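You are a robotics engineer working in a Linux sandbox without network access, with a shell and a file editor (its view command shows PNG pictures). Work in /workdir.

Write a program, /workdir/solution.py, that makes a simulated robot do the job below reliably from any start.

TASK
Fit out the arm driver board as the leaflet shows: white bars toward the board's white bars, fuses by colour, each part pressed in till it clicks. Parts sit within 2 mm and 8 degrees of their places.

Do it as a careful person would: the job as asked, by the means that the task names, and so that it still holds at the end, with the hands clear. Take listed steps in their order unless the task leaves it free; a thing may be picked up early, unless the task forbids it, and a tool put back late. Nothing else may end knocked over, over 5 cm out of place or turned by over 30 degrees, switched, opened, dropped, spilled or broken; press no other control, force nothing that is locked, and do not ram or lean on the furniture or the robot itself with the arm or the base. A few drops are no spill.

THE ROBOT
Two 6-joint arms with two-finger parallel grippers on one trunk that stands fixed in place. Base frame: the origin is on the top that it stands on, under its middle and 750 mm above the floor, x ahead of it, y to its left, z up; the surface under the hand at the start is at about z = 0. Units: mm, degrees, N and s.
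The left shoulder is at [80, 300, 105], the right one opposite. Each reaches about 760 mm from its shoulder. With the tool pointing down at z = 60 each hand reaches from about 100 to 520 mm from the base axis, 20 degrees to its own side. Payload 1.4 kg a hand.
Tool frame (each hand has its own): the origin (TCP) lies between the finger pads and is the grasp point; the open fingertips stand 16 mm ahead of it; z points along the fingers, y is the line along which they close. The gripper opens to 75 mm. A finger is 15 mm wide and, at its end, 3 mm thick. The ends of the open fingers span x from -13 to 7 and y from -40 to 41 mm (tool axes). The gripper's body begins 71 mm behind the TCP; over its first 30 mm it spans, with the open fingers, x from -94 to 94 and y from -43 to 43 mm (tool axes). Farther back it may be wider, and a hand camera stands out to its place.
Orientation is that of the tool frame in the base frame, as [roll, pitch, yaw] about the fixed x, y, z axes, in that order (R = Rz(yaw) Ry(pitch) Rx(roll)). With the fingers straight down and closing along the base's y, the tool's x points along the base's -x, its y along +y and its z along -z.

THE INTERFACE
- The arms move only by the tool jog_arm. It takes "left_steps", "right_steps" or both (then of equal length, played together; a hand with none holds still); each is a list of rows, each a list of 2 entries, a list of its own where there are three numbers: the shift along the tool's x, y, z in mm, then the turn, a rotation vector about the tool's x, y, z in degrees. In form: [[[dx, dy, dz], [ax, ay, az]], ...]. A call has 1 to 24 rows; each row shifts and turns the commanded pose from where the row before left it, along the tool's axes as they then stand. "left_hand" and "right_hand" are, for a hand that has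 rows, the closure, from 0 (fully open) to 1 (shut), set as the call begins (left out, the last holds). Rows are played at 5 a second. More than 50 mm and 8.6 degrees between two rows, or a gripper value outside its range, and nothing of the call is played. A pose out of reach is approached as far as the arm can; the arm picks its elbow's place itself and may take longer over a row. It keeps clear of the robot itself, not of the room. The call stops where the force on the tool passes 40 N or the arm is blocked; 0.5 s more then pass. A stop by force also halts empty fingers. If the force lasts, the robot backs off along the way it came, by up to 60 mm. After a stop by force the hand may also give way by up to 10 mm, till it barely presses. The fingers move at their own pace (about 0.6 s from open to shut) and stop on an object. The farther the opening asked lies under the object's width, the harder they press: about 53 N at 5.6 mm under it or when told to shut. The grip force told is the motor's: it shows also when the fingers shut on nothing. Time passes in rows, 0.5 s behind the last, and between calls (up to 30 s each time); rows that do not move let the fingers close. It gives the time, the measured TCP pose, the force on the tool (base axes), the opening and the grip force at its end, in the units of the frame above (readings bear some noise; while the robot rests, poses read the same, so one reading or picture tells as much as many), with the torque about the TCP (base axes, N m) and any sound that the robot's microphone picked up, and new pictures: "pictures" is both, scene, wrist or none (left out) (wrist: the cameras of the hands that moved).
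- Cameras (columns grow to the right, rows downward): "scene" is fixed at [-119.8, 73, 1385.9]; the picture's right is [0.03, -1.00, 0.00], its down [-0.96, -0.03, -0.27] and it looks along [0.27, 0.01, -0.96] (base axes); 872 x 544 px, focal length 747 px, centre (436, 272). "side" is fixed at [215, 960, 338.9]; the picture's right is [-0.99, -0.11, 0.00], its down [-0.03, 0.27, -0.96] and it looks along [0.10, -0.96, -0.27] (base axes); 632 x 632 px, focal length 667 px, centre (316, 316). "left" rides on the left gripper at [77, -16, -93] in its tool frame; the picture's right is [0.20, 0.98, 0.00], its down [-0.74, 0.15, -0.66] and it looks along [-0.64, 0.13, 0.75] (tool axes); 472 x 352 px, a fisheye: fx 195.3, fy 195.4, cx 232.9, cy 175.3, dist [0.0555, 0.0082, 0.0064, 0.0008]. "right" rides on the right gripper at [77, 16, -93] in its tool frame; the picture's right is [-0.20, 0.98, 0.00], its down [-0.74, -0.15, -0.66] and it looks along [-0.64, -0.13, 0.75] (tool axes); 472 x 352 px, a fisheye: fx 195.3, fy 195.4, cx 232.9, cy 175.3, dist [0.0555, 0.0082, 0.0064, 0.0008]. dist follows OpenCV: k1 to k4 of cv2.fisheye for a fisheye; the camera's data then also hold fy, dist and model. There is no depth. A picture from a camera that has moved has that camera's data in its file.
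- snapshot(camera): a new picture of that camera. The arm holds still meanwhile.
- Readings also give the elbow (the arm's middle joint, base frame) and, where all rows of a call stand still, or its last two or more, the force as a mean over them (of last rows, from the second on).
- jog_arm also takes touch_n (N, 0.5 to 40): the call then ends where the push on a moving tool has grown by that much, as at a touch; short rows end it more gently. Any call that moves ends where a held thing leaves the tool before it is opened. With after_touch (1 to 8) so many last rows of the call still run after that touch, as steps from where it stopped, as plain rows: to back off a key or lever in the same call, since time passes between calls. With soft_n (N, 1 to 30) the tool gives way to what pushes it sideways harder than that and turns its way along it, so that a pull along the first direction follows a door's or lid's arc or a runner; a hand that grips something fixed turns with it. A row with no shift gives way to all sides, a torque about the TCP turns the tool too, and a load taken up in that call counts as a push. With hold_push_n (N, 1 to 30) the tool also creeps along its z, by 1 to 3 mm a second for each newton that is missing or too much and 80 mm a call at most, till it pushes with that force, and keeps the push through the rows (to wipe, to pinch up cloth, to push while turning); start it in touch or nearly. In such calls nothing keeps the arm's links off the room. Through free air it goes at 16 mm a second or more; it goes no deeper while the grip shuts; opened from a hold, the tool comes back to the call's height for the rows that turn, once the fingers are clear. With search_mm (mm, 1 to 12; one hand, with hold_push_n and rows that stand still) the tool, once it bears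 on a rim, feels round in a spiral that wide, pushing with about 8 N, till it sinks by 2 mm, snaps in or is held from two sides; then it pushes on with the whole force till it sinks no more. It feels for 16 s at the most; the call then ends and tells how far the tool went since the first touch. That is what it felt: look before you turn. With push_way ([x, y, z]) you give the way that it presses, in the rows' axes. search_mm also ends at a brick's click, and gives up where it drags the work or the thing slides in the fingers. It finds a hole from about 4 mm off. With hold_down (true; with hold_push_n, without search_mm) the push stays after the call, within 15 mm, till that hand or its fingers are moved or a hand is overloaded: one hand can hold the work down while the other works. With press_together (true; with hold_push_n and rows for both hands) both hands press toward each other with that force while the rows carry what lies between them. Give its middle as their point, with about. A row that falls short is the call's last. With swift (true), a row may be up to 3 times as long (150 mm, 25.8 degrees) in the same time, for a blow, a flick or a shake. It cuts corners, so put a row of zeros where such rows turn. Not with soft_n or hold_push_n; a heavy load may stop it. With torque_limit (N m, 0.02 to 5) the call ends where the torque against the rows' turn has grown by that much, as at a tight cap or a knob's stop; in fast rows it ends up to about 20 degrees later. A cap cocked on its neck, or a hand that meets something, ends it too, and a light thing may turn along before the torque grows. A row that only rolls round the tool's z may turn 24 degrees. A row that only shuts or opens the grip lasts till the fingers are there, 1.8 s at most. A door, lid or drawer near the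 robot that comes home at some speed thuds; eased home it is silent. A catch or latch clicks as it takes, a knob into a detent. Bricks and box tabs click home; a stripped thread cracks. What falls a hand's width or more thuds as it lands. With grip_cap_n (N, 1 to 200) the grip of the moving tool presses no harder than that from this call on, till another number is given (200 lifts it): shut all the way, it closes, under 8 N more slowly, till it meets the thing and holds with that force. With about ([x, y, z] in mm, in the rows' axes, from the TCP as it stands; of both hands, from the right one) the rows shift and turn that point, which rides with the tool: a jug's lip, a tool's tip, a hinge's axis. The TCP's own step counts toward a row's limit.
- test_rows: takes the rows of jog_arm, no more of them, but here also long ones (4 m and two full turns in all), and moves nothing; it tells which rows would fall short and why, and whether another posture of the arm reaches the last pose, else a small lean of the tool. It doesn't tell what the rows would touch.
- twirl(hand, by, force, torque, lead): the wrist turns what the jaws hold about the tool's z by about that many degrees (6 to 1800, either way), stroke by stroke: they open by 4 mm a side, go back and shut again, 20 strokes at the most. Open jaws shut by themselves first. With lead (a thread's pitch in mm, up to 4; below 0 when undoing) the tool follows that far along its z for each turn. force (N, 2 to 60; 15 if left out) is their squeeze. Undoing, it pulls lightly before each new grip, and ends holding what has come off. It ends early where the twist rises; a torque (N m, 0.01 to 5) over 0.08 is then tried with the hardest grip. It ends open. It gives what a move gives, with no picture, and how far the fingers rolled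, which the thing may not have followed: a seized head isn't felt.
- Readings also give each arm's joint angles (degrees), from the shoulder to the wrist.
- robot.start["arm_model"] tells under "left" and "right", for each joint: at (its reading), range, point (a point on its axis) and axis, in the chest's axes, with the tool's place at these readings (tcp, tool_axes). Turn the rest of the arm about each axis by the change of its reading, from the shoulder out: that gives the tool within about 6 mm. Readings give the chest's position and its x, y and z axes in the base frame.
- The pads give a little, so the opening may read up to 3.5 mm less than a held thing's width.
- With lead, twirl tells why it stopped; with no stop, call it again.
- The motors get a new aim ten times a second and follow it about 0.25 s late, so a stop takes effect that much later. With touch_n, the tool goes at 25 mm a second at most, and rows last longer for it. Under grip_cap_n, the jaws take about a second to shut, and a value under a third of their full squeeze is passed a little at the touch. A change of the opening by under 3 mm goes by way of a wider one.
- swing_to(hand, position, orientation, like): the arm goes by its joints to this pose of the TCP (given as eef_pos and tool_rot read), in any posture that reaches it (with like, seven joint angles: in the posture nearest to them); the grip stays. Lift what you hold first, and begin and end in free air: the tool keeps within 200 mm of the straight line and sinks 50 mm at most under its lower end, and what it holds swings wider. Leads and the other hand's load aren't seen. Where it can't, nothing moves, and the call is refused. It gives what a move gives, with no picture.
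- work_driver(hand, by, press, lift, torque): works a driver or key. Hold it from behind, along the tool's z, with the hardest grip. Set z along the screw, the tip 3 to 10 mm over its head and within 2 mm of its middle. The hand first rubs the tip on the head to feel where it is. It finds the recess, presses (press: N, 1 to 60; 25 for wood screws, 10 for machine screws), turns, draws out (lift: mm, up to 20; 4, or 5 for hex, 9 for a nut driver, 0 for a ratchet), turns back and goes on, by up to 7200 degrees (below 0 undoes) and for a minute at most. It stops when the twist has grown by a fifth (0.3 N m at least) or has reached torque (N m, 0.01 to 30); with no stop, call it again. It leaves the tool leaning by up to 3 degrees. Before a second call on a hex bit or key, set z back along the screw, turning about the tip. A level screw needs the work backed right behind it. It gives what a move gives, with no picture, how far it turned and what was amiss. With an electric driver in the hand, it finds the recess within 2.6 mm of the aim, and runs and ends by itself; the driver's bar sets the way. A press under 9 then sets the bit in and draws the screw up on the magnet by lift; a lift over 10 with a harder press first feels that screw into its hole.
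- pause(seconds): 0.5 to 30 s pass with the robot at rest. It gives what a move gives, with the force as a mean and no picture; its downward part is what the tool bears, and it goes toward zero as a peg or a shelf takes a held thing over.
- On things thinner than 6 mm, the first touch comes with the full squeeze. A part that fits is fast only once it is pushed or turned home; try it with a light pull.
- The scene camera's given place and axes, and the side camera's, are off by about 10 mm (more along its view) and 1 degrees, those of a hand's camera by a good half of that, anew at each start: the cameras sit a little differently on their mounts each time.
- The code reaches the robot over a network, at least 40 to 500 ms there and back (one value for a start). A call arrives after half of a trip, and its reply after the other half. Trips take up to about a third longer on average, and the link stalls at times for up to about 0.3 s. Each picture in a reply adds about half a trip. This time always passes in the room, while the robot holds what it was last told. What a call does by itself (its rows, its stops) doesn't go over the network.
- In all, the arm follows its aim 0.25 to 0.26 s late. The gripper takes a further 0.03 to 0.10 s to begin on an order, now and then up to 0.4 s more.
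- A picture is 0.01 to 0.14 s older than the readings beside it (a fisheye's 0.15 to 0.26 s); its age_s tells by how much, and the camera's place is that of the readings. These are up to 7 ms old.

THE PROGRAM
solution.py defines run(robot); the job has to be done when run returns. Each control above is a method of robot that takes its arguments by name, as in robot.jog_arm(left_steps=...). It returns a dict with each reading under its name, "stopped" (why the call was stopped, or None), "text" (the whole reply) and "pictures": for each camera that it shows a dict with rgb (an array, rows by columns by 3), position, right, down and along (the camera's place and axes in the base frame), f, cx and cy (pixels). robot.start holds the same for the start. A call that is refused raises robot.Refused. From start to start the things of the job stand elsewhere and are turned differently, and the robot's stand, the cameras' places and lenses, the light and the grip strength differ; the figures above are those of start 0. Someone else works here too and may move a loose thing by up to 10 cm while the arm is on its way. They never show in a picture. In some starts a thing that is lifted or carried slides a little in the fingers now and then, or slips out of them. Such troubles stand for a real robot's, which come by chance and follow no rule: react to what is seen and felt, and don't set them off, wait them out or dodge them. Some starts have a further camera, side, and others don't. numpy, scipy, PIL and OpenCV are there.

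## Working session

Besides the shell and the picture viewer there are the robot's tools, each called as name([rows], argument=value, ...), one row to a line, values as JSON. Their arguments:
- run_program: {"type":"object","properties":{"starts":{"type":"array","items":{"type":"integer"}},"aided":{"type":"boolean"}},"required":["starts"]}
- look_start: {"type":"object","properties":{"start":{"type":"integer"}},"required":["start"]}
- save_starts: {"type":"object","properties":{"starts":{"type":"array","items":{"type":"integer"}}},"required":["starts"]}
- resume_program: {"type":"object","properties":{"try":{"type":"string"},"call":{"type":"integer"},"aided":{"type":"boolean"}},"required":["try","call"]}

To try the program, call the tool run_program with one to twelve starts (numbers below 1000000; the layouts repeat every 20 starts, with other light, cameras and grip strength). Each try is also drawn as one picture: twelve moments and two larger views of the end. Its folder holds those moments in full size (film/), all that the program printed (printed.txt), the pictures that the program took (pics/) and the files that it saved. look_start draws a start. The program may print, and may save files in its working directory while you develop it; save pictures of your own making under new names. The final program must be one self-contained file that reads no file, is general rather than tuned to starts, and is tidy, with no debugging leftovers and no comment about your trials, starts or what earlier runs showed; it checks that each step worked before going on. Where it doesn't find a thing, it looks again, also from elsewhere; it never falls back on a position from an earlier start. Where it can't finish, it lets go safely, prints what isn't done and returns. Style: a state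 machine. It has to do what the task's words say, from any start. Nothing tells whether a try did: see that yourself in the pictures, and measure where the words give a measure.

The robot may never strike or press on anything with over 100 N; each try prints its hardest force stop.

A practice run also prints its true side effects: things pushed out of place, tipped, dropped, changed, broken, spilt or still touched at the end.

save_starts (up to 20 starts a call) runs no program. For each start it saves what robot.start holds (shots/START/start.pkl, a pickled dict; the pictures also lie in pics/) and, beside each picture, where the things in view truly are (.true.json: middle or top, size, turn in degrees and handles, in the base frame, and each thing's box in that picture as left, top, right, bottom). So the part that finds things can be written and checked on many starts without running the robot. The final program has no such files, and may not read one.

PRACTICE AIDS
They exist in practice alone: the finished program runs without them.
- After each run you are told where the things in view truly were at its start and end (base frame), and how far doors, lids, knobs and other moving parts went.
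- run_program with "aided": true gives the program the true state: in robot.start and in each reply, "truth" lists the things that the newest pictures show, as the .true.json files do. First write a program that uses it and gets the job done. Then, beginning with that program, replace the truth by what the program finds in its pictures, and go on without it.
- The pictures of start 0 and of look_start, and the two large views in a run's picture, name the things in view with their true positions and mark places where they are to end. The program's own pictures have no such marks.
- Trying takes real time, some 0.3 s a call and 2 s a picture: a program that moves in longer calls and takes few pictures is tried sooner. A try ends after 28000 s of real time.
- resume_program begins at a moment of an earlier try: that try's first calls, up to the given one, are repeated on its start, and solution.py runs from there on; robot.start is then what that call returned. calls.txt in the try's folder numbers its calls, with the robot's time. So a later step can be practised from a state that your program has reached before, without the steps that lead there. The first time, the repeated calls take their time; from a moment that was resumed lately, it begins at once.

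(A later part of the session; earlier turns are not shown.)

```bash
cd /workdir; ls -la . dev tmp runs | head -120
```

```text
.:
total 48
drwxr-xr-x  8 agent agent 4096 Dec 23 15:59 .
drwxr-xr-x 22 root  root  4096 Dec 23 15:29 ..
drwxr-xr-x  3 agent agent 4096 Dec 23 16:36 dev
-rw-r--r--  1 agent agent  837 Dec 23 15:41 mont.py
drwxr-xr-x  2 agent agent 4096 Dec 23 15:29 pics
drwxr-xr-x  5 agent agent 4096 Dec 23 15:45 runs
drwxr-xr-x 22 agent agent 4096 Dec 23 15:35 shots
-rw-r--r--  1 agent agent   64 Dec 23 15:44 solution.py
drwxr-xr-x  3 agent agent 4096 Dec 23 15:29 start0
drwxr-xr-x  2 agent agent 4096 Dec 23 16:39 tmp
-rwxr-xr-x  1 agent agent  112 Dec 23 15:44 use.sh

dev:
total 52
drwxr-xr-x 3 agent agent 4096 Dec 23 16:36 .
drwxr-xr-x 8 agent agent 4096 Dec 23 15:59 ..
drwxr-xr-x 2 agent agent 4096 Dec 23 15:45 __pycache__
-rw-r--r-- 1 agent agent 4646 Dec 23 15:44 base.py
-rw-r--r-- 1 agent agent 2681 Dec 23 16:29 boardm.py
-rw-r--r-- 1 agent agent 2406 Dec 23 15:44 e1.py
-rw-r--r-- 1 agent agent  603 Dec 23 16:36 fingerm.py
-rw-r--r-- 1 agent agent 2492 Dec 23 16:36 refine.py
-rw-r--r-- 1 agent agent 9321 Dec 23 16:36 vis.py
-rw-r--r-- 1 agent agent 1586 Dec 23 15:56 viz.py

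runs:
total 20
drwxr-xr-x 5 agent agent 4096 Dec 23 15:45 .
drwxr-xr-x 8 agent agent 4096 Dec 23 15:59 ..
drwxr-xr-x 3 agent agent 4096 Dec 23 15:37 002_start2
drwxr-xr-x 4 agent agent 4096 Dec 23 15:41 003_start16
drwxr-xr-x 4 agent agent 4096 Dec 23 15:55 004_start0

tmp:
total 14988
drwxr-xr-x 2 agent agent    4096 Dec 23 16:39 .
drwxr-xr-x 8 agent agent    4096 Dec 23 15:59 ..
-rw-r--r-- 1 agent agent    1130 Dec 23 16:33 B1.pkl
-rw-r--r-- 1 agent agent     786 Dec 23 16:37 F1.pkl
-rw-r--r-- 1 agent agent 1510260 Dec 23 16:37 a.png
-rw-r--r-- 1 agent agent   16097 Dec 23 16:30 bres.pkl
-rw-r--r-- 1 agent agent    1186 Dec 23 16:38 f.py
-rw-r--r-- 1 agent agent     936 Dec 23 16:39 g.py
-rw-r--r-- 1 agent agent    1019 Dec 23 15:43 k.py
-rw-r--r-- 1 agent agent    1504 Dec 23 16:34 kin.py
-rw-r--r-- 1 agent agent    2273 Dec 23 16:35 kin2.py
-rw-r--r-- 1 agent agent    1922 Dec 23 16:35 kin3.py
-rw-r--r-- 1 agent agent   78401 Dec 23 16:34 kinD.pkl
-rw-r--r-- 1 agent agent 2662059 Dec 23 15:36 sc0.png
-rw-r--r-- 1 agent agent 2793693 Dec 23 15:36 sc12.png
-rw-r--r-- 1 agent agent 2629487 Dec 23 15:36 sc16.png
-rw-r--r-- 1 agent agent 2786069 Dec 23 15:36 sc4.png
-rw-r--r-- 1 agent agent 2810759 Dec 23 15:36 sc8.png
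-rw-r--r-- 1 agent agent     881 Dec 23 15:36 t.py
```

```bash
cd /workdir; cat dev/base.py; cat dev/vis.py
```

```text
import numpy as np, pickle, time
from scipy.spatial.transform import Rotation
np.set_printoptions(precision=2,suppress=True,linewidth=160)
SIDES=('left','right')
BASE={'left':np.array([60.,300.,0.]),'right':np.array([60.,-300.,0.])}
DOWN=np.diag([-1.,1.,-1.])
LIM=np.radians([[-148,148],[-88,118],[-88,85],[-178,-2],[-88,88],[-118,118]])
def rot(axis,a):
    a=np.asarray(a,float); c,s=np.cos(a),np.sin(a); R=np.zeros(a.shape+(3,3)); i,j=(axis+1)%3,(axis+2)%3
    R[...,axis,axis]=1; R[...,i,i]=c; R[...,j,j]=c; R[...,i,j]=-s; R[...,j,i]=s; return R
def pose(R=np.eye(3),p=(0,0,0)):
    R=np.asarray(R,float); p=np.asarray(p,float)
    T=np.zeros(np.broadcast_shapes(R.shape[:-2],p.shape[:-1])+(4,4)); T[...,:3,:3]=R; T[...,:3,3]=p; T[...,3,3]=1; return T
def inv(T):
    R=np.swapaxes(T[...,:3,:3],-1,-2); return pose(R,-(R@T[...,:3,3:])[...,0])
def exp6(v): return pose(Rotation.from_rotvec(v[3:]).as_matrix(),v[:3])
def log6(T): return np.r_[T[:3,3],Rotation.from_matrix(T[:3,:3]).as_rotvec()]
def d6(T): return log6(T)*[1,1,1,57.3,57.3,57.3]
def app(T,P): return np.asarray(P)@np.swapaxes(T[...,:3,:3],-1,-2)+T[...,None,:3,3] if T.ndim>2 else np.asarray(P)@T[:3,:3].T+T[:3,3]
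AX=(2,1,1,1,0,2); OFF=((0,0,105),(20,0,0),(0,0,264),(245,0,60),(0,0,-74),(0,0,0))
def links(side,q):
    q=np.asarray(q,float); T=pose(p=BASE[side]); out=[]
    for j in range(6):
        T=T@pose(rot(AX[j],q[...,j]),OFF[j]); out.append(T)
    out.append(T@pose(DOWN,(-44,0,-166.3))); return out
def fk(side,q): return links(side,q)[-1]
def ik(side,T):
    R=T[...,:3,:3]; W=T[...,:3,3]-R@np.array([44,0,166.3])-BASE[side]
    q1=np.arctan2(W[...,1],W[...,0]); M=rot(2,-q1)@R@DOWN
    q5=-np.arcsin(np.clip(M[...,1,2],-1,1)); ph=np.arctan2(M[...,0,2],M[...,2,2]); q6=np.arctan2(M[...,1,0],M[...,1,1])
    r=np.hypot(W[...,0],W[...,1])-20+74*np.sin(ph); h=W[...,2]-105+74*np.cos(ph)
    d=np.hypot(r,h); L1,L2=264,np.hypot(245,60)
    c=(d*d+L1*L1-L2*L2)/(2*d*L1); q2=np.arctan2(r,h)-np.arccos(np.clip(c,-1,1))
    q23=np.arctan2(60,245)-np.arctan2(h-L1*np.cos(q2),r-L1*np.sin(q2))
    q=np.stack([q1,q2,q23-q2,ph-q23,q5,q6],-1)
    margin=np.minimum(np.minimum(q-LIM[:,0],LIM[:,1]-q).min(-1),(L1+L2-d)/200)
    return q,margin
def read_pose(r,side): return pose(Rotation.from_euler('xyz',r[side+'_tool_rot'],degrees=True).as_matrix(),r[side+'_eef_pos'])
def read_q(r,side):
    a=np.array(r[side+'_joint angles'])[[0,1,3,4,5,6]]-[0,0,90,90,90,0]
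    return np.radians(a*([-1,1,1,1,1,1] if side=='left' else [1,1,1,1,-1,-1]))
def cam_pose(p): return pose(np.array([p['right'],p['down'],p['along']]).T,p['position'])
def tool(p,yaw=0,pitch=0,roll=0):
    return pose(rot(2,np.radians(yaw))@rot(1,np.radians(pitch))@rot(0,np.radians(roll))@DOWN,p)
HAND=np.array([[x,y,z] for x in(-94,0) for y in(-50,50) for z in(-71,-100)]+[[x,y,16] for x in(-13,7) for y in(-40,40)]+[[90,y,-85] for y in(-28,28)]+[[-70,y,-40] for y in (-60,60)])
class Dev:
    def __init__(s,robot):
        s.robot=robot; s.r=robot.start; s.log=[]; s.cmd={h:read_pose(s.r,h) for h in SIDES}; s.truth=s.r.get('truth')
    def call(s,name,**k):
        r=getattr(s.robot,name)(**k)
        if 'time_s' in r: s.r=r
        if r.get('truth'): s.truth=r['truth']
        return r
    def T(s,h): return read_pose(s.r,h)
    def rows(s,h,Ts,**k):
        rows=[];C=s.cmd[h]
        for T in Ts:
            v=log6(inv(C)@T); rows.append([v[:3].tolist(),np.degrees(v[3:]).tolist()]); C=T
        for i in range(0,len(rows),24):
            r=s.call('jog_arm',**{h+'_steps':rows[i:i+24]},**k)
            bad=[x for x in r if 'reach' in x]
            if r['stopped'] or bad:
                print('  stop',r['stopped'],[r[x] for x in bad]); s.cmd[h]=s.T(h); return r
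        s.cmd[h]=C; return r
    def line(s,h,T,step=45,**k):
        v=log6(inv(s.cmd[h])@T); n=int(max(np.linalg.norm(v[:3])/step,np.linalg.norm(v[3:])/.14))+1
        return s.rows(h,[s.cmd[h]@exp6(v*(i+1)/n) for i in range(n)],**k)
    def path(s,h,T):
        a=ik(h,s.cmd[h])[0]; b,m=ik(h,T); n=1
        while True:
            Ts=fk(h,a+(b-a)*np.linspace(0,1,n+1)[:,None]); D=[log6(inv(Ts[i])@Ts[i+1]) for i in range(n)]
            if all(np.linalg.norm(d[:3])<45 and np.linalg.norm(d[3:])<.14 for d in D): return Ts
            n+=1
    def joint(s,h,T,**k): return s.rows(h,s.path(h,T)[1:],**k)
    def snap(s,cam,tag=''):
        r=s.call('snapshot',camera=cam); p=r['pictures'][cam]
        s.log.append(dict(cam=cam,tag=tag,pic=p,r={k:v for k,v in s.r.items() if k not in('pictures','text','arm_model','truth')},truth=r.get('truth'),cmd=dict(s.cmd)))
        return p
    def save(s): pickle.dump(s.log,open('log.pkl','wb'))
from base import *
import cv2
from scipy.spatial import ConvexHull
cv2.setNumThreads(1)
def box(material,x,y,z): return material,np.array([[a,b,c] for a in x for b in y for c in z],float)
def block(material,cx,cy,sx,sy,z0,z1): return box(material,(cx-sx/2,cx+sx/2),(cy-sy/2,cy+sy/2),(z0,z1))
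def disc(material,cx,cy,r,z0,z1,n=8): return material,np.array([[cx+r*np.cos(a),cy+r*np.sin(a),z] for a in (np.arange(n)+.5)*2*np.pi/n for z in(z0,z1)])
_hulls={}
def planes_of(V):
    key=V.tobytes()
    if key not in _hulls:
        E=ConvexHull(V).equations; _hulls[key]=E[np.unique(E.round(4)+0.,axis=0,return_index=True)[1]]
    return _hulls[key]
class Model:
    def __init__(s,solids):
        s.solids=solids; s.regions=[]; planes=[]; ids=[]; s.spans=[]; pts=[]; s.starts=[]
        for material,V in solids:
            E=planes_of(V); s.spans.append((len(planes),len(planes)+len(E))); thin=np.ptp(V,axis=0)
            for e in E:
                a=int(np.abs(e[:3]).argmax()); key=(material,a,1 if e[a]>0 else -1)
                if thin.min()<.35 and a!=thin.argmin(): key=(material,int(thin.argmin()),1)
                if key not in s.regions: s.regions.append(key)
                planes.append(e); ids.append(s.regions.index(key))
            s.starts.append(sum(map(len,pts)))
            if thin.max()>45:
                i,j=np.triu_indices(len(V),1); V=np.vstack([V]+[V[i]*t+V[j]*(1-t) for t in(.2,.4,.6,.8)])
            pts.append(V)
        s.planes=np.array(planes); s.ids=np.array(ids); s.points=np.vstack(pts)
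class View:
    def __init__(s,pic,T=None):
        s.image=pic['rgb'].astype(np.float32)/255; s.T=cam_pose(pic) if T is None else T
        s.f=np.array([pic['f'],pic.get('fy',pic['f'])]); s.c=np.array([pic['cx'],pic['cy']])
        s.fish='dist' in pic; s.angle=np.linspace(0,2.2 if s.fish else 1.3,600); t=s.angle
        s.radius=t*np.polyval(list(pic['dist'][::-1])+[1],t*t) if s.fish else np.tan(t)
        h,w=s.image.shape[:2]; u,v=np.meshgrid(np.arange(w),np.arange(h))
        s.valid=(np.hypot(u-w/2,v-h/2)<w/2-8 if s.fish else u>=0).astype(np.float32); s.blur=.85 if s.fish else .7
    def project(s,P):
        r=np.hypot(P[...,0],P[...,1])+1e-9
        return P[...,:2]*(np.interp(np.arctan2(r,P[...,2]),s.angle,s.radius)/r)[...,None]*s.f+s.c
    def rays(s,u,v):
        x,y=(u-s.c[0])/s.f[0],(v-s.c[1])/s.f[1]; r=np.hypot(x,y)+1e-9; t=np.interp(r,s.radius,s.angle); k=np.sin(t)/r
        return np.stack([x*k,y*k,np.cos(t)])
def smooth(a,sigma): 
    k=2*int(2.6*sigma+.5)+1
    return cv2.GaussianBlur(a,(k,k),sigma,borderType=cv2.BORDER_REPLICATE).reshape(a.shape)
class Patch:
    """part of a view, `step` pixels to a cell, `fine` rays each way per cell"""
    def __init__(s,view,P,margin,step=1,fine=3):
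        px=view.project(P); size=np.array(view.image.shape[1::-1])
        lo=np.clip(px.min(0)-margin,0,size-4*step).astype(int); hi=np.clip(px.max(0)+margin,lo+4*step,size).astype(int)
        s.view,s.step,s.fine,s.lo=view,step,fine,lo; s.w,s.h=w,h=(hi-lo)//step
        cut=np.s_[lo[1]:lo[1]+h*step,lo[0]:lo[0]+w*step]
        s.image=cv2.resize(view.image[cut],(w,h),interpolation=cv2.INTER_AREA); s.valid=cv2.resize(view.valid[cut],(w,h),interpolation=cv2.INTER_AREA)
        s.blur=view.blur/step
        if step>1: s.image=smooth(s.image,.7); s.blur=np.hypot(s.blur,.7)
        j,i=np.meshgrid(np.arange(w*fine),np.arange(h*fine))
        s.cell=(i//fine)*w+j//fine
        s.rays=view.rays(lo[0]-.5+(j+(i*.382+.2)%1)*step/fine,lo[1]-.5+(i+(j*.382+.7)%1)*step/fine).astype(np.float32)
    def blank(s): return np.zeros(s.cell.shape,np.float32),np.zeros(s.cell.shape,np.int32)
    def cast(s,model,T,near,label,first):
        """T: model in the camera"""
        N=model.planes[:,:3]@T[:3,:3].T; c=N@T[:3,3]-model.planes[:,3]; U=(N/np.where(abs(c)<1e-6,1e-6,c)[:,None]).astype(np.float32)
        px=(s.view.project(app(T,model.points))-s.lo+.5)*s.fine/s.step; size=s.cell.shape[::-1]
        lo=np.clip(np.minimum.reduceat(px,model.starts)-2,0,size).astype(int).tolist(); hi=np.clip(np.maximum.reduceat(px,model.starts)+3,0,size).astype(int).tolist()
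        for (a,b),(x0,y0),(x1,y1) in zip(model.spans,lo,hi):
            front=c[a:b]<0
            if x1<=x0 or y1<=y0 or not front.any(): continue
            d=s.rays[:,y0:y1,x0:x1].reshape(3,-1); F=U[a:b][front]@d; u=F.min(0)
            hit=np.flatnonzero((u>near[y0:y1,x0:x1].ravel())&(u>(U[a:b][~front]@d).max(0)))
            y,x=np.divmod(hit,x1-x0); near[y+y0,x+x0]=u[hit]; label[y+y0,x+x0]=first+model.ids[a:b][front][F[:,hit].argmin(0)]
    def shares(s,label,n):
        used=np.flatnonzero(np.bincount(label.ravel(),minlength=n)+(np.arange(n)==0)); index=np.zeros(n,int); index[used]=np.arange(len(used))
        A=np.bincount((s.cell*len(used)+index[label]).ravel(),minlength=s.w*s.h*len(used)).astype(np.float32)/s.fine**2
        return smooth(A.reshape(s.h,s.w,-1),s.blur),used,index[label]
def fill(image,known,sigmas=(1.2,3,8)):
    """spread known pixels into the rest"""
    w=known.astype(np.float32)[...,None]+1e-9; a=np.concatenate([image*w,w],-1); out=a.mean((0,1))*1e-5+a
    for k,sg in enumerate(sigmas): out=out+smooth(a,sg)*.03**(k+1)
    return out[...,:3]/out[...,3:]
PAINT=dict(plate=(130,130,140),pcb=(15,100,60),white=(225,220,210),socket=(35,42,62),slot=(8,10,14),red=(200,40,50),blue=(50,115,200),yellow=(235,195,50),green=(70,170,90),
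  text=(120,160,140),steel=(190,195,205),brass=(170,140,50),purple=(85,35,130),alu=(190,195,210),black=(25,25,28),orange=(215,120,35),glass=(40,55,80),navy=(25,60,130),finger=(25,24,24),pink=(210,140,150),tray=(200,195,200),grey=(120,125,130))
def paint(model,R):
    out=[]
    for m,a,sg in model.regions:
        base=m.split(':')[0]; out.append(np.array(PAINT[base])/255*(.72+.28*R[2,a]*sg)*(.45 if m.endswith(':hole') else 1))
    return np.array(out)
def compare(patch,model,T,static=(),local=True,hp=3.,scale=.06,jac=True,stiff=1.,keep=None):
    """T: model in the world.  Returns normal equations for a step in the model's own frame."""
    C=inv(patch.view.T); near,label=patch.blank(); Tc=C@T
    patch.cast(model,Tc,near,label,1); mu=[np.zeros((1,3)),paint(model,T[:3,:3])]; own=n=1+len(model.regions)
    for m,S in static:
        patch.cast(m,C@S,near,label,n); n+=len(m.regions); mu.append(paint(m,S[:3,:3]))
    A,used,label=patch.shares(label,n); mu=np.vstack(mu)[used[1:]]; I=patch.image; mine=(used>0)&(used<own)
    alpha=A[...,mine].sum(-1); free=(A[...,0]>.97)&(patch.valid>.9)
    if local: bg=fill(I,free)
    else: bg=np.broadcast_to(np.median(I[free],0) if free.any() else np.float32([.5]*3),I.shape)
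    Y=(I-A[...,:1]*bg).reshape(-1,3); X=A[...,1:].reshape(len(Y),-1); w=patch.valid.ravel().copy()
    if keep is not None: w=w*keep.ravel()
    base=w
    for k in range(2):
        Xw=X*w[:,None]; col=np.linalg.solve(Xw.T@X+stiff*np.eye(len(mu)),Xw.T@Y+stiff*mu).astype(np.float32)
        r=Y-X@col; w=base/(1+(r*r).sum(1)/(3*scale)**2)
    r=r.reshape(I.shape); out=dict(render=I-r,alpha=alpha,col=col,used=used,area=X.sum(0),mu=mu,raw=r)
    def high(a): 
        if not hp: return a
        W=w.reshape(*alpha.shape,1); return a-smooth(a*W,hp)/(smooth(W,hp)+1e-4)
    r=high(r); e=(r*r).sum(-1).ravel()/scale**2; wt=base/(1+e); out.update(r=r,wt=wt,high=high,cost=(base*np.log1p(e)).sum())
    if not jac: return out
    table=np.vstack([[0,0,0],col]).astype(np.float32); flat=label.ravel(); nf=near.ravel(); rays=patch.rays.reshape(3,-1); cell=patch.cell.ravel(); W=label.shape[1]; bgf=bg.reshape(-1,3)
    J=np.zeros((len(Y),18),np.float32)
    for axis,step in((0,1),(1,W)):
        a=np.flatnonzero(flat[:-step]!=flat[step:]); a=a[a%W<W-1]; b=a+step; f=np.where(nf[a]>nf[b],a,b); k=mine[flat[f]]; a,b,f=a[k],b[k],f[k]
        if not len(a): continue
        P=(rays[:,f]/nf[f]).T.astype(float); p0=patch.view.project(P)[:,axis]
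        G=np.stack([patch.view.project(P+.01*Tc[:3,i])[:,axis]-p0 for i in range(3)],1)*100
        flow=np.hstack([G,np.cross(app(inv(Tc),P),G)])/(patch.step*patch.fine)
        colour=lambda i:np.where(flat[i,None]==0,bgf[cell[i]],table[flat[i]])
        V=((colour(a)-colour(b))[:,:,None]*flow[:,None,:]).reshape(-1,18)/2
        idx=(np.r_[cell[a],cell[b]][:,None]*18+np.arange(18)).ravel()
        J+=np.bincount(idx,np.vstack([V,V]).ravel(),J.size).reshape(J.shape)
    J=high(smooth(J.reshape(patch.h,patch.w,18),patch.blur)).reshape(-1,6); Jw=J*np.repeat(wt,3)[:,None]
    out.update(J=J,H=(Jw.T@J).astype(float)/scale**2,g=(Jw.T@r.ravel()).astype(float)/scale**2); return out
def fit(view,model,T,levels=((4,6),(2,5),(1,4)),sig=(30,30,30,.3,.3,.3),static=(),fine=2,**k):
    T0=T; P=np.diag(1/np.array(sig)**2)
    for step,n in levels:
        patch=Patch(view,app(inv(view.T)@T,model.points),7*step,step,fine)
        for i in range(n):
            o=compare(patch,model,T,static,local=step==1,hp=3 if step==1 else 5,scale=.06 if step==1 else .1,**k)
            d=np.linalg.solve(o['H']+P,o['g']+P@log6(inv(T)@T0)); T=T@exp6(d*1.3)
            if d@o['H']@d<.3: break
    o['patch']=patch
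    return T,o
def show(o,sc=3,gamma=.8):
    I=o['patch'].image; a=np.hstack([np.clip(I,0,1)**gamma,np.clip(o['render'],0,1)**gamma,np.clip(.5+2*o['r']*o['patch'].valid[...,None],0,1)])*255
    return cv2.resize(a,None,fx=sc,fy=sc,interpolation=cv2.INTER_NEAREST)
```

```bash
cd /workdir; cat dev/boardm.py dev/fingerm.py dev/refine.py dev/viz.py dev/e1.py; cat tmp/kin3.py; cat tmp/t.py; cat mont.py use.sh
```

```text
from vis import *
B0=dict(px=200,py=150,pz=4,bx=186,by=136,bz=13,dx=22,dpitch=44,dy=41,dsx=26,dsy=31,dz=21.5,dbar=20.5,dbl=26,bw=4,dslot=10,dsw=2.5,dsl=27,
 cx=-56,cy=-5,csx=52,csy=24,cz=21.5,cbar=-85.5,cbl=23,cslot=9,csl=48,ox=4,oy=-5,osx=24,osy=26,oz=21.5,obar=-24.5,obl=24,oslot=10,osl=19,
 rx=43,rpitch=35,ry=-5,rsx=23,rsy=17,rz=26,rbar=-15.5,rbl=16,r1=-6.5,r1l=8,r2=5,r2l=8,rsw=2.2,fx=-42,fpitch=30,fy=-47,fsx=23,fsy=10,fz=22,f1=4.7,f1l=7,fsw=2.2,
 hx=26.5,hpitch=40,hy=-46.5,hsx=24,hsy=12,hz=22,hix=19,hiy=7,hbar=-58,hbl=22,sx=88,sy=63,sr=2.7,smy=19,sz=14.5,ty=61.5,ky=8,ay=-38.5)
def board(p):
    g=type('P',(),p); S=[block('plate',0,0,g.px,g.py,0,g.pz),block('pcb',0,0,g.bx,g.by,g.bz-1.6,g.bz)]
    mark=lambda m,x,y,sx,sy,z=g.bz:S.append(block(m,x,y,sx,sy,z,z+.1))
    for i,tw in enumerate((18,14,23,21)):
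        x=(i-1.5)*g.dpitch; S.append(block('socket:d',x,g.dy,g.dsx,g.dsy,g.bz,g.dz)); mark('white',x,g.dbar,g.dbl,g.bw); mark('text',x,g.ty,tw,4.5)
        for s in(-1,1): mark('slot',x+s*g.dslot,g.dy,g.dsw,g.dsl,g.dz)
    S.append(block('socket',g.cx,g.cy,g.csx,g.csy,g.bz,g.cz)); mark('white',g.cbar,g.cy,g.bw,g.cbl)
    S.append(block('socket',g.ox,g.oy,g.osx,g.osy,g.bz,g.oz)); mark('white',g.ox,g.obar,g.obl,g.bw)
    for s in(-1,1): mark('slot',g.cx,g.cy+s*g.cslot,g.csl,g.dsw,g.cz); mark('slot',g.ox,g.oy+s*g.oslot,g.osl,g.dsw,g.oz)
    for i in range(2):
        x=g.rx+i*g.rpitch; S.append(block('socket',x,g.ry,g.rsx,g.rsy,g.bz,g.rz)); mark('white',x+g.rbar,g.ry,g.bw,g.rbl); mark('text',x,g.ky,9,4.5)
        mark('slot',x+g.r1,g.ry,g.rsw,g.r1l,g.rz); mark('slot',x+g.r2,g.ry,g.r2l,g.rsw,g.rz)
        x=g.hx+i*g.hpitch; mark('white',x,g.hbar,g.hbl,g.bw); mark('green:hole',x,g.hy,g.hix,g.hiy)
        for s in(-1,1):
            S.append(block('green',x+s*(g.hsx+g.hix)/4,g.hy,(g.hsx-g.hix)/2,g.hsy,g.bz,g.hz)); S.append(block('green',x,g.hy+s*(g.hsy+g.hiy)/4,g.hix,(g.hsy-g.hiy)/2,g.bz,g.hz))
    for i,m in enumerate(('red','blue','yellow')):
        x=g.fx+(i-1)*g.fpitch; S.append(block(m,x,g.fy,g.fsx,g.fsy,g.bz,g.fz)); mark('text',x,g.ay,14,4.5)
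        for s in(-1,1): mark(m+':hole',x+s*g.f1,g.fy,g.f1l,g.fsw,g.fz)
    for x,y in[(a*g.sx,b*g.sy) for a in(-1,1) for b in(-1,1)]+[(0,g.smy)]:
        S.append(disc('steel',x,y,g.sr,g.bz,g.sz))
    return Model(S)
def mask_hand(view,h):
    """rough: hide the open gripper"""
    g=cv2.GaussianBlur(view.image,(0,0),1); poly=[np.array([[171,146],[60,258],[95,310],[110,352],[345,352],[372,298],[295,165],[282,168],[265,292],[160,292]])]
    m=np.zeros(view.valid.shape,np.uint8); cv2.fillPoly(m,poly,1); m=cv2.dilate(m,np.ones((25,25),np.uint8))
    if h=='right': m=m[:,::-1]
    view.valid*=1-m
from vis import *
F0=dict(z0=16,a0=-4.3,b0=7,i0=0,t0=2.2,z1=-7,a1=-24.5,b1=8,i1=0,t1=6.5,a2=-41,b2=10.5,i2=.8,t2=13,a3=-61,b3=12.5,i3=1.5,t3=18.5,z4=-50,a4=-90,b4=14,i4=2,t4=22,u0=2,u1=5,u2=10,u3=15,u4=19)
def sections(p):
    return [(z,p[f'a{k}'],p[f'b{k}'],p[f'i{k}'],p[f't{k}'],p[f'u{k}']) for k,z in enumerate((p['z0'],p['z1'],-24,-39,p['z4']))]
def fingers(p,gap):
    S=[]; K=sections(p)
    for s in(-1,1):
        for k in range(4):
            S.append((f'finger:{s}{k}',np.array([[x,s*(gap/2+y),z] for z,a,b,i,t,u in K[k:k+2] for x,y in((a,i),(b,i),(b,t),(a,u))],float)))
    return Model(S)
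from vis import *
def rend(patch,model,T,static,o,keys):
    """render with the colours of o"""
    C=inv(patch.view.T); near,label=patch.blank(); patch.cast(model,C@T,near,label,1); n=1+len(model.regions); names=[None]+list(model.regions)
    for k,(m,S) in enumerate(static):
        patch.cast(m,C@S,near,label,n); n+=len(m.regions); names+=[(k,)+r for r in m.regions]
    A,used,_=patch.shares(label,n); col=np.array([keys.get(names[u],keys['mean']) for u in used[1:]],np.float32)
    return A[...,1:]@col,A[...,:1],names
def refine(build,p,items,free=None,iters=3,d=.4,prior=.3,fine=2,hp=3.,stiff=1.,scale=.06,verbose=True):
    """items: list of dict(view,T,static,sig)"""
    p=dict(p); free=free or list(p)
    for it in range(iters):
        cache={}; H=np.eye(len(free))*prior; g=np.zeros(len(free)); cs=[]
        for e in items:
            arg=e.get('arg',())
            if arg not in cache: cache[arg]=build(p,*arg),[(build({**p,k:p[k]+d/2},*arg),build({**p,k:p[k]-d/2},*arg)) for k in free]
            M,Mp=cache[arg]
            st=e.get('static',()); e['T'],o=fit(e['view'],M,e['T'],levels=((1,5),),static=st,sig=e.get('sig',(30,30,30,.3,.3,.3)),fine=fine,stiff=stiff); patch=o['patch']
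            o=compare(patch,M,e['T'],st,hp=hp,stiff=stiff,scale=scale); o['patch']=patch; e['o']=o; cs.append(o['cost']/(o['alpha']*patch.valid).sum())
            F,a0,names=rend(patch,M,e['T'],st,o,{'mean':[.3]*3}); keys={names[u]:c for u,c in zip(o['used'][1:],o['col'])}; keys['mean']=o['col'].mean(0)
            bg=fill(patch.image,(a0[...,0]>.97)&(patch.valid>.9)); cols=[]
            for A,B in Mp:
                Fa,aa,_=rend(patch,A,e['T'],st,o,keys); Fb,ab,_=rend(patch,B,e['T'],st,o,keys)
                cols.append(o['high']((Fa-Fb+(aa-ab)*bg).astype(np.float32)/d).ravel())
            J=np.hstack([np.array(cols).T,o['J']]); Jw=J*np.repeat(o['wt'],3)[:,None]/scale**2; A=(Jw.T@J).astype(float); b=(Jw.T@o['r'].ravel()).astype(float); n=len(free)
            A[n:,n:]+=np.diag(1/np.array(e.get('sig',(30,30,30,.3,.3,.3)))**2)
            K=A[:n,n:]@np.linalg.inv(A[n:,n:]); w=e.get('w',1); H+=w*(A[:n,:n]-K@A[n:,:n]); g+=w*(b[:n]-K@b[n:])
        s=np.clip(np.linalg.solve(H,g)*1.5,-1,1)
        for k,x in zip(free,s): p[k]=round(float(p[k]+x),2)
        if verbose: print('it',it,'cost %.3f'%np.mean(cs),'max step %.2f'%abs(s).max(),free[int(abs(s).argmax())],flush=True)
    p['_sd']=dict(zip(free,np.sqrt(np.diag(np.linalg.inv(H))).round(2).tolist()))
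    return p
from base import *
import cv2
def project(p,P):
    P=np.asarray(P,float)
    if 'dist' not in p: return P[...,:2]/P[...,2:]*p['f']+[p['cx'],p['cy']]
    r=np.hypot(P[...,0],P[...,1])+1e-9; t=np.arctan2(r,P[...,2]); k=p['dist']; t2=t*t
    s=t*(1+t2*(k[0]+t2*(k[1]+t2*(k[2]+t2*k[3]))))/r
    return P[...,:2]*s[...,None]*[p['f'],p['fy']]+[p['cx'],p['cy']]
def rectify(p,Tcp,ur,vr,sc,gamma=1,grid=10):
    """Tcp: plane frame in the camera; u right, v down"""
    u=np.arange(ur[0],ur[1],1/sc); v=np.arange(vr[0],vr[1],1/sc); U,V=np.meshgrid(u,v)
    px=project(p,app(Tcp,np.stack([U,V,0*U],-1))).astype(np.float32)
    im=cv2.remap(p['rgb'],px[...,0],px[...,1],cv2.INTER_CUBIC); im=(255*(im/255.)**gamma).astype(np.uint8)
    if grid:
        o=im.copy()
        for a in range(int(np.ceil(ur[0]/grid))*grid,ur[1],grid):
            x=int((a-ur[0])*sc); cv2.line(o,(x,0),(x,9999),(255,255,0),1); cv2.putText(im,str(a),(x+1,10),0,.35,(255,255,0))
        for a in range(int(np.ceil(vr[0]/grid))*grid,vr[1],grid):
            y=int((a-vr[0])*sc); cv2.line(o,(0,y),(9999,y),(255,255,0),1); cv2.putText(im,str(a),(0,y-1),0,.35,(255,255,0))
        im=cv2.addWeighted(im,.7,o,.3,0)
    return im
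def save(name,ims,cols=None):
    if not isinstance(ims,list): ims=[ims]
    cols=cols or len(ims); h=max(i.shape[0] for i in ims); w=max(i.shape[1] for i in ims)
    M=np.zeros((h*((len(ims)+cols-1)//cols),w*cols,3),np.uint8)
    for j,i in enumerate(ims): M[j//cols*h:j//cols*h+i.shape[0],j%cols*w:j%cols*w+i.shape[1]]=np.clip(i,0,255)
    cv2.imwrite('/workdir/tmp/'+name+'.png',M[...,::-1])
from base import *
def run(robot):
    d=Dev(robot); r=robot.start
    for h in SIDES: print(h,np.degrees(read_q(r,h)),np.degrees(ik(h,read_pose(r,h))[0]),d6(inv(read_pose(r,h))@fk(h,read_q(r,h))))
    cp=cam_pose(r['pictures']['side']); h='left'
    # gripper in front of the side camera
    d.joint(h,tool([380,420,170],20,-20))
    c=app(cp,[-40,40,270])
    for z,y in [(-cp[:3,0],cp[:3,2]),(-cp[:3,0],cp[:3,1]),(-cp[:3,0],-cp[:3,1]),(-cp[:3,0],-cp[:3,2]),(cp[:3,1],cp[:3,2]),(cp[:3,1],-cp[:3,2]),(cp[:3,1],cp[:3,0]),(cp[:3,1],-cp[:3,0]),(-cp[:3,2],cp[:3,0]),(-cp[:3,2],-cp[:3,0])]:
        T=pose(np.array([np.cross(y,z),y,z]).T,c); q,m=ik(h,T); print(c,np.degrees(q),np.degrees(m))
        if m<0.02: continue
        d.joint(h,T,left_hand=0); d.call('pause',seconds=.5); d.snap('side','open')
        d.rows(h,[T]*3,left_hand=1); d.snap('side','shut')
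    d.joint(h,tool([380,420,170],20,-20),left_hand=0)
    d.snap('side','far')
    d.joint(h,tool([150,650,70],110,10))
    for g in (0,.2,.4,.6,.8,1):
        d.rows(h,[d.cmd[h]]*3,left_hand=g); d.snap(h,'fingers')
    d.snap('side','far')
    d.joint(h,tool([300,550,170],60,-20),left_hand=0)
    d.joint(h,tool([380,420,170],20,-20),left_hand=0)
    rng=np.random.default_rng(0)
    for h in SIDES:
        n=0
        while n<45:
            B=np.array([t for t in d.truth if 'board' in t['name']][0]['centre']) if any('arm driver' in t['name'] for t in d.truth) else B
            p=B+[rng.uniform(-160,110),rng.uniform(-170,170),rng.uniform(50,170)]
            T=tool(p,rng.uniform(-150,150),rng.uniform(-45,45),rng.uniform(-30,30)); q,m=ik(h,T)
            if m<.05: continue
            cam=T@pose(p=[77,0,-93]); v=app(inv(cam),B); dist=np.linalg.norm(v)
            if v@[-.64,0,.75]<dist*.8 or v@[-.64,0,.75]>0 and v[0]/v[2]<-.9: continue
            P=app(d.path(h,T),HAND)
            if P[...,2].min()<55 or P[...,0].max()>500 or np.hypot(P[...,0],P[...,1]).min()<130: continue
            W=links(h,q)[4][:3,3]
            if W[0]>450 or W[1]*(1 if h=='left' else -1)<-120: continue
            d.joint(h,T); d.call('pause',seconds=.5); d.snap(h,'board'); n+=1
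            if n%9==0: d.snap('scene','board')
        d.joint(h,tool([300,300 if h=='left' else -300,170],0,-20))
        d.joint(h,tool([250,520 if h=='left' else -520,170],50 if h=='left' else -50,-20))
    d.snap('scene','clear'); d.snap('side','clear')
    d.save()
exec(open('/workdir/tmp/kin2.py').read().split('for h in SIDES')[0])
def fkx(h,Q,E):
    T=pose(p=BASE[h])
    for j in range(6): T=T@pose(p=OFF[j])@exp6(E[j])@pose(rot(AX[j],Q[:,j]))
    return T@pose(DOWN,(-44,0,-166.3))
for h in SIDES:
    S=[d for d in D if d['h']==h]; prev=None
    for d in S:
        d['tau']=torque(h,d['q']); d['dir']=np.sign(d['q']-prev) if prev is not None else np.zeros(6); prev=d['q']
    S=S[1:]; Mt=np.mean([d['mount'] for d in S],0); Mt[:3,:3]=Rotation.from_matrix(Mt[:3,:3]).as_matrix()
    Q=np.array([d['q'] for d in S]); TAU=np.array([d['tau'] for d in S]); DIR=np.array([d['dir'] for d in S]); LAG=np.array([d['qc']-d['q'] for d in S]); Cs=np.array([d['C'] for d in S])
    F=dict(one=Q*0+1,q=Q-Q.mean(0),tau=TAU,sgn=np.tanh(TAU/.05),dir=DIR,sin=np.sin(Q),cos=np.cos(Q),lag=LAG*100,s2=np.sin(2*Q),c2=np.cos(2*Q))
    def run(names,link=False,show=False):
        n=len(names); mask=np.ones((6,6)); mask[1:]=link
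        def f(x):
            dq=sum(F[k]*x[6*i:6*i+6] for i,k in enumerate(names)); y=x[6*n:]
            E=inv(B)@fkx(h,Q+dq,y[6:].reshape(6,6)*mask)@Mt@exp6(y[:6])@inv(Cs)
            return np.r_[np.c_[E[:,:3,3],Rotation.from_matrix(E[:,:3,:3]).as_rotvec()*120].ravel(),x[:6*n]*3,y*np.r_[[.1]*3+[30]*3,[.03]*3+[10]*3,np.tile([.3]*3+[30]*3,5)]]
        x=least_squares(f,np.zeros(6*n+42),loss='soft_l1',f_scale=1).x; r=f(x)[:len(S)*6].reshape(-1,6)
        print(h,names,link,'rms',r.std(0)/[1,1,1,2.1,2.1,2.1],'med',np.median(abs(r)).round(2))
        if show:
            for i,k in enumerate(names): print('    ',k,np.degrees(x[6*i:6*i+6]))
            print((x[6*n:].reshape(-1,6)*[1,1,1,57,57,57])[:7 if link else 2])
    run(['one']); run(['one'],True); run(['one','dir']); run(['one','dir'],True,True); run(['one','dir','tau'],False,True); run(['one','dir','tau'],True); run(['one','dir','tau','sin','cos'],True); run(['one','dir','tau','sgn','lag'],True,False)
import json,glob,pickle,numpy as np
short={'arm driver board':'BOARD','purple driver module':'drv','black processor module':'cpu','blue display module':'dsp','orange relay':'rel','green terminal plug':'plg','red fuse':'Rf','blue fuse':'Bf','yellow fuse':'Yf','modules tray':'TM','fuses and relays tray':'TF'}
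for s in range(20):
    seen={}
    for f in glob.glob(f'shots/{s}/pics/*.true.json'):
        for t in json.load(open(f))['things']:
            seen[(t['name'],tuple(t['centre']))]=t
    d=pickle.load(open(f'shots/{s}/start.pkl','rb'))
    p=d['pictures']['scene']
    print(s,len(seen),'cam',p['position'].round().tolist(),p['f'],p['rgb'].shape[:2],list(d['pictures']))
    print('   ',' '.join(f"{short.get(k[0],k[0])}({k[1][0]:.0f},{k[1][1]:.0f},{k[1][2]:.0f} y{t.get('yaw',999):.0f}"+(f" t{t['tilt']}" if t.get('tilt') else '')+')' for k,t in sorted(seen.items())))
import sys
from PIL import Image, ImageDraw
# usage: mont.py out scale cols [crop=l,t,r,b] [gamma=g] files...
out,sc,cols=sys.argv[1],float(sys.argv[2]),int(sys.argv[3]); fs=sys.argv[4:]; crop=None; g=1
while '=' in fs[0]:
    k,v=fs.pop(0).split('=')
    if k=='crop': crop=tuple(map(int,v.split(',')))
    if k=='gamma': g=float(v)
ims=[]
for f in fs:
    im=Image.open(f).convert('RGB')
    if crop: im=im.crop(crop)
    if g!=1: im=im.point([int(255*(i/255)**g) for i in range(256)]*3)
    im=im.resize((int(im.width*sc),int(im.height*sc)),Image.BICUBIC)
    ImageDraw.Draw(im).text((2,2),f.split('/')[-1][:-4],fill=(255,255,0)); ims.append(im)
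w=max(i.width for i in ims);h=max(i.height for i in ims)
M=Image.new('RGB',(w*cols,h*((len(ims)+cols-1)//cols)))
for j,i in enumerate(ims): M.paste(i,((j%cols)*w,(j//cols)*h))
M.save(out)
#!/bin/bash
printf "import sys\nsys.path.insert(0,'/workdir/dev')\nfrom $1 import run\n" > /workdir/solution.py
```

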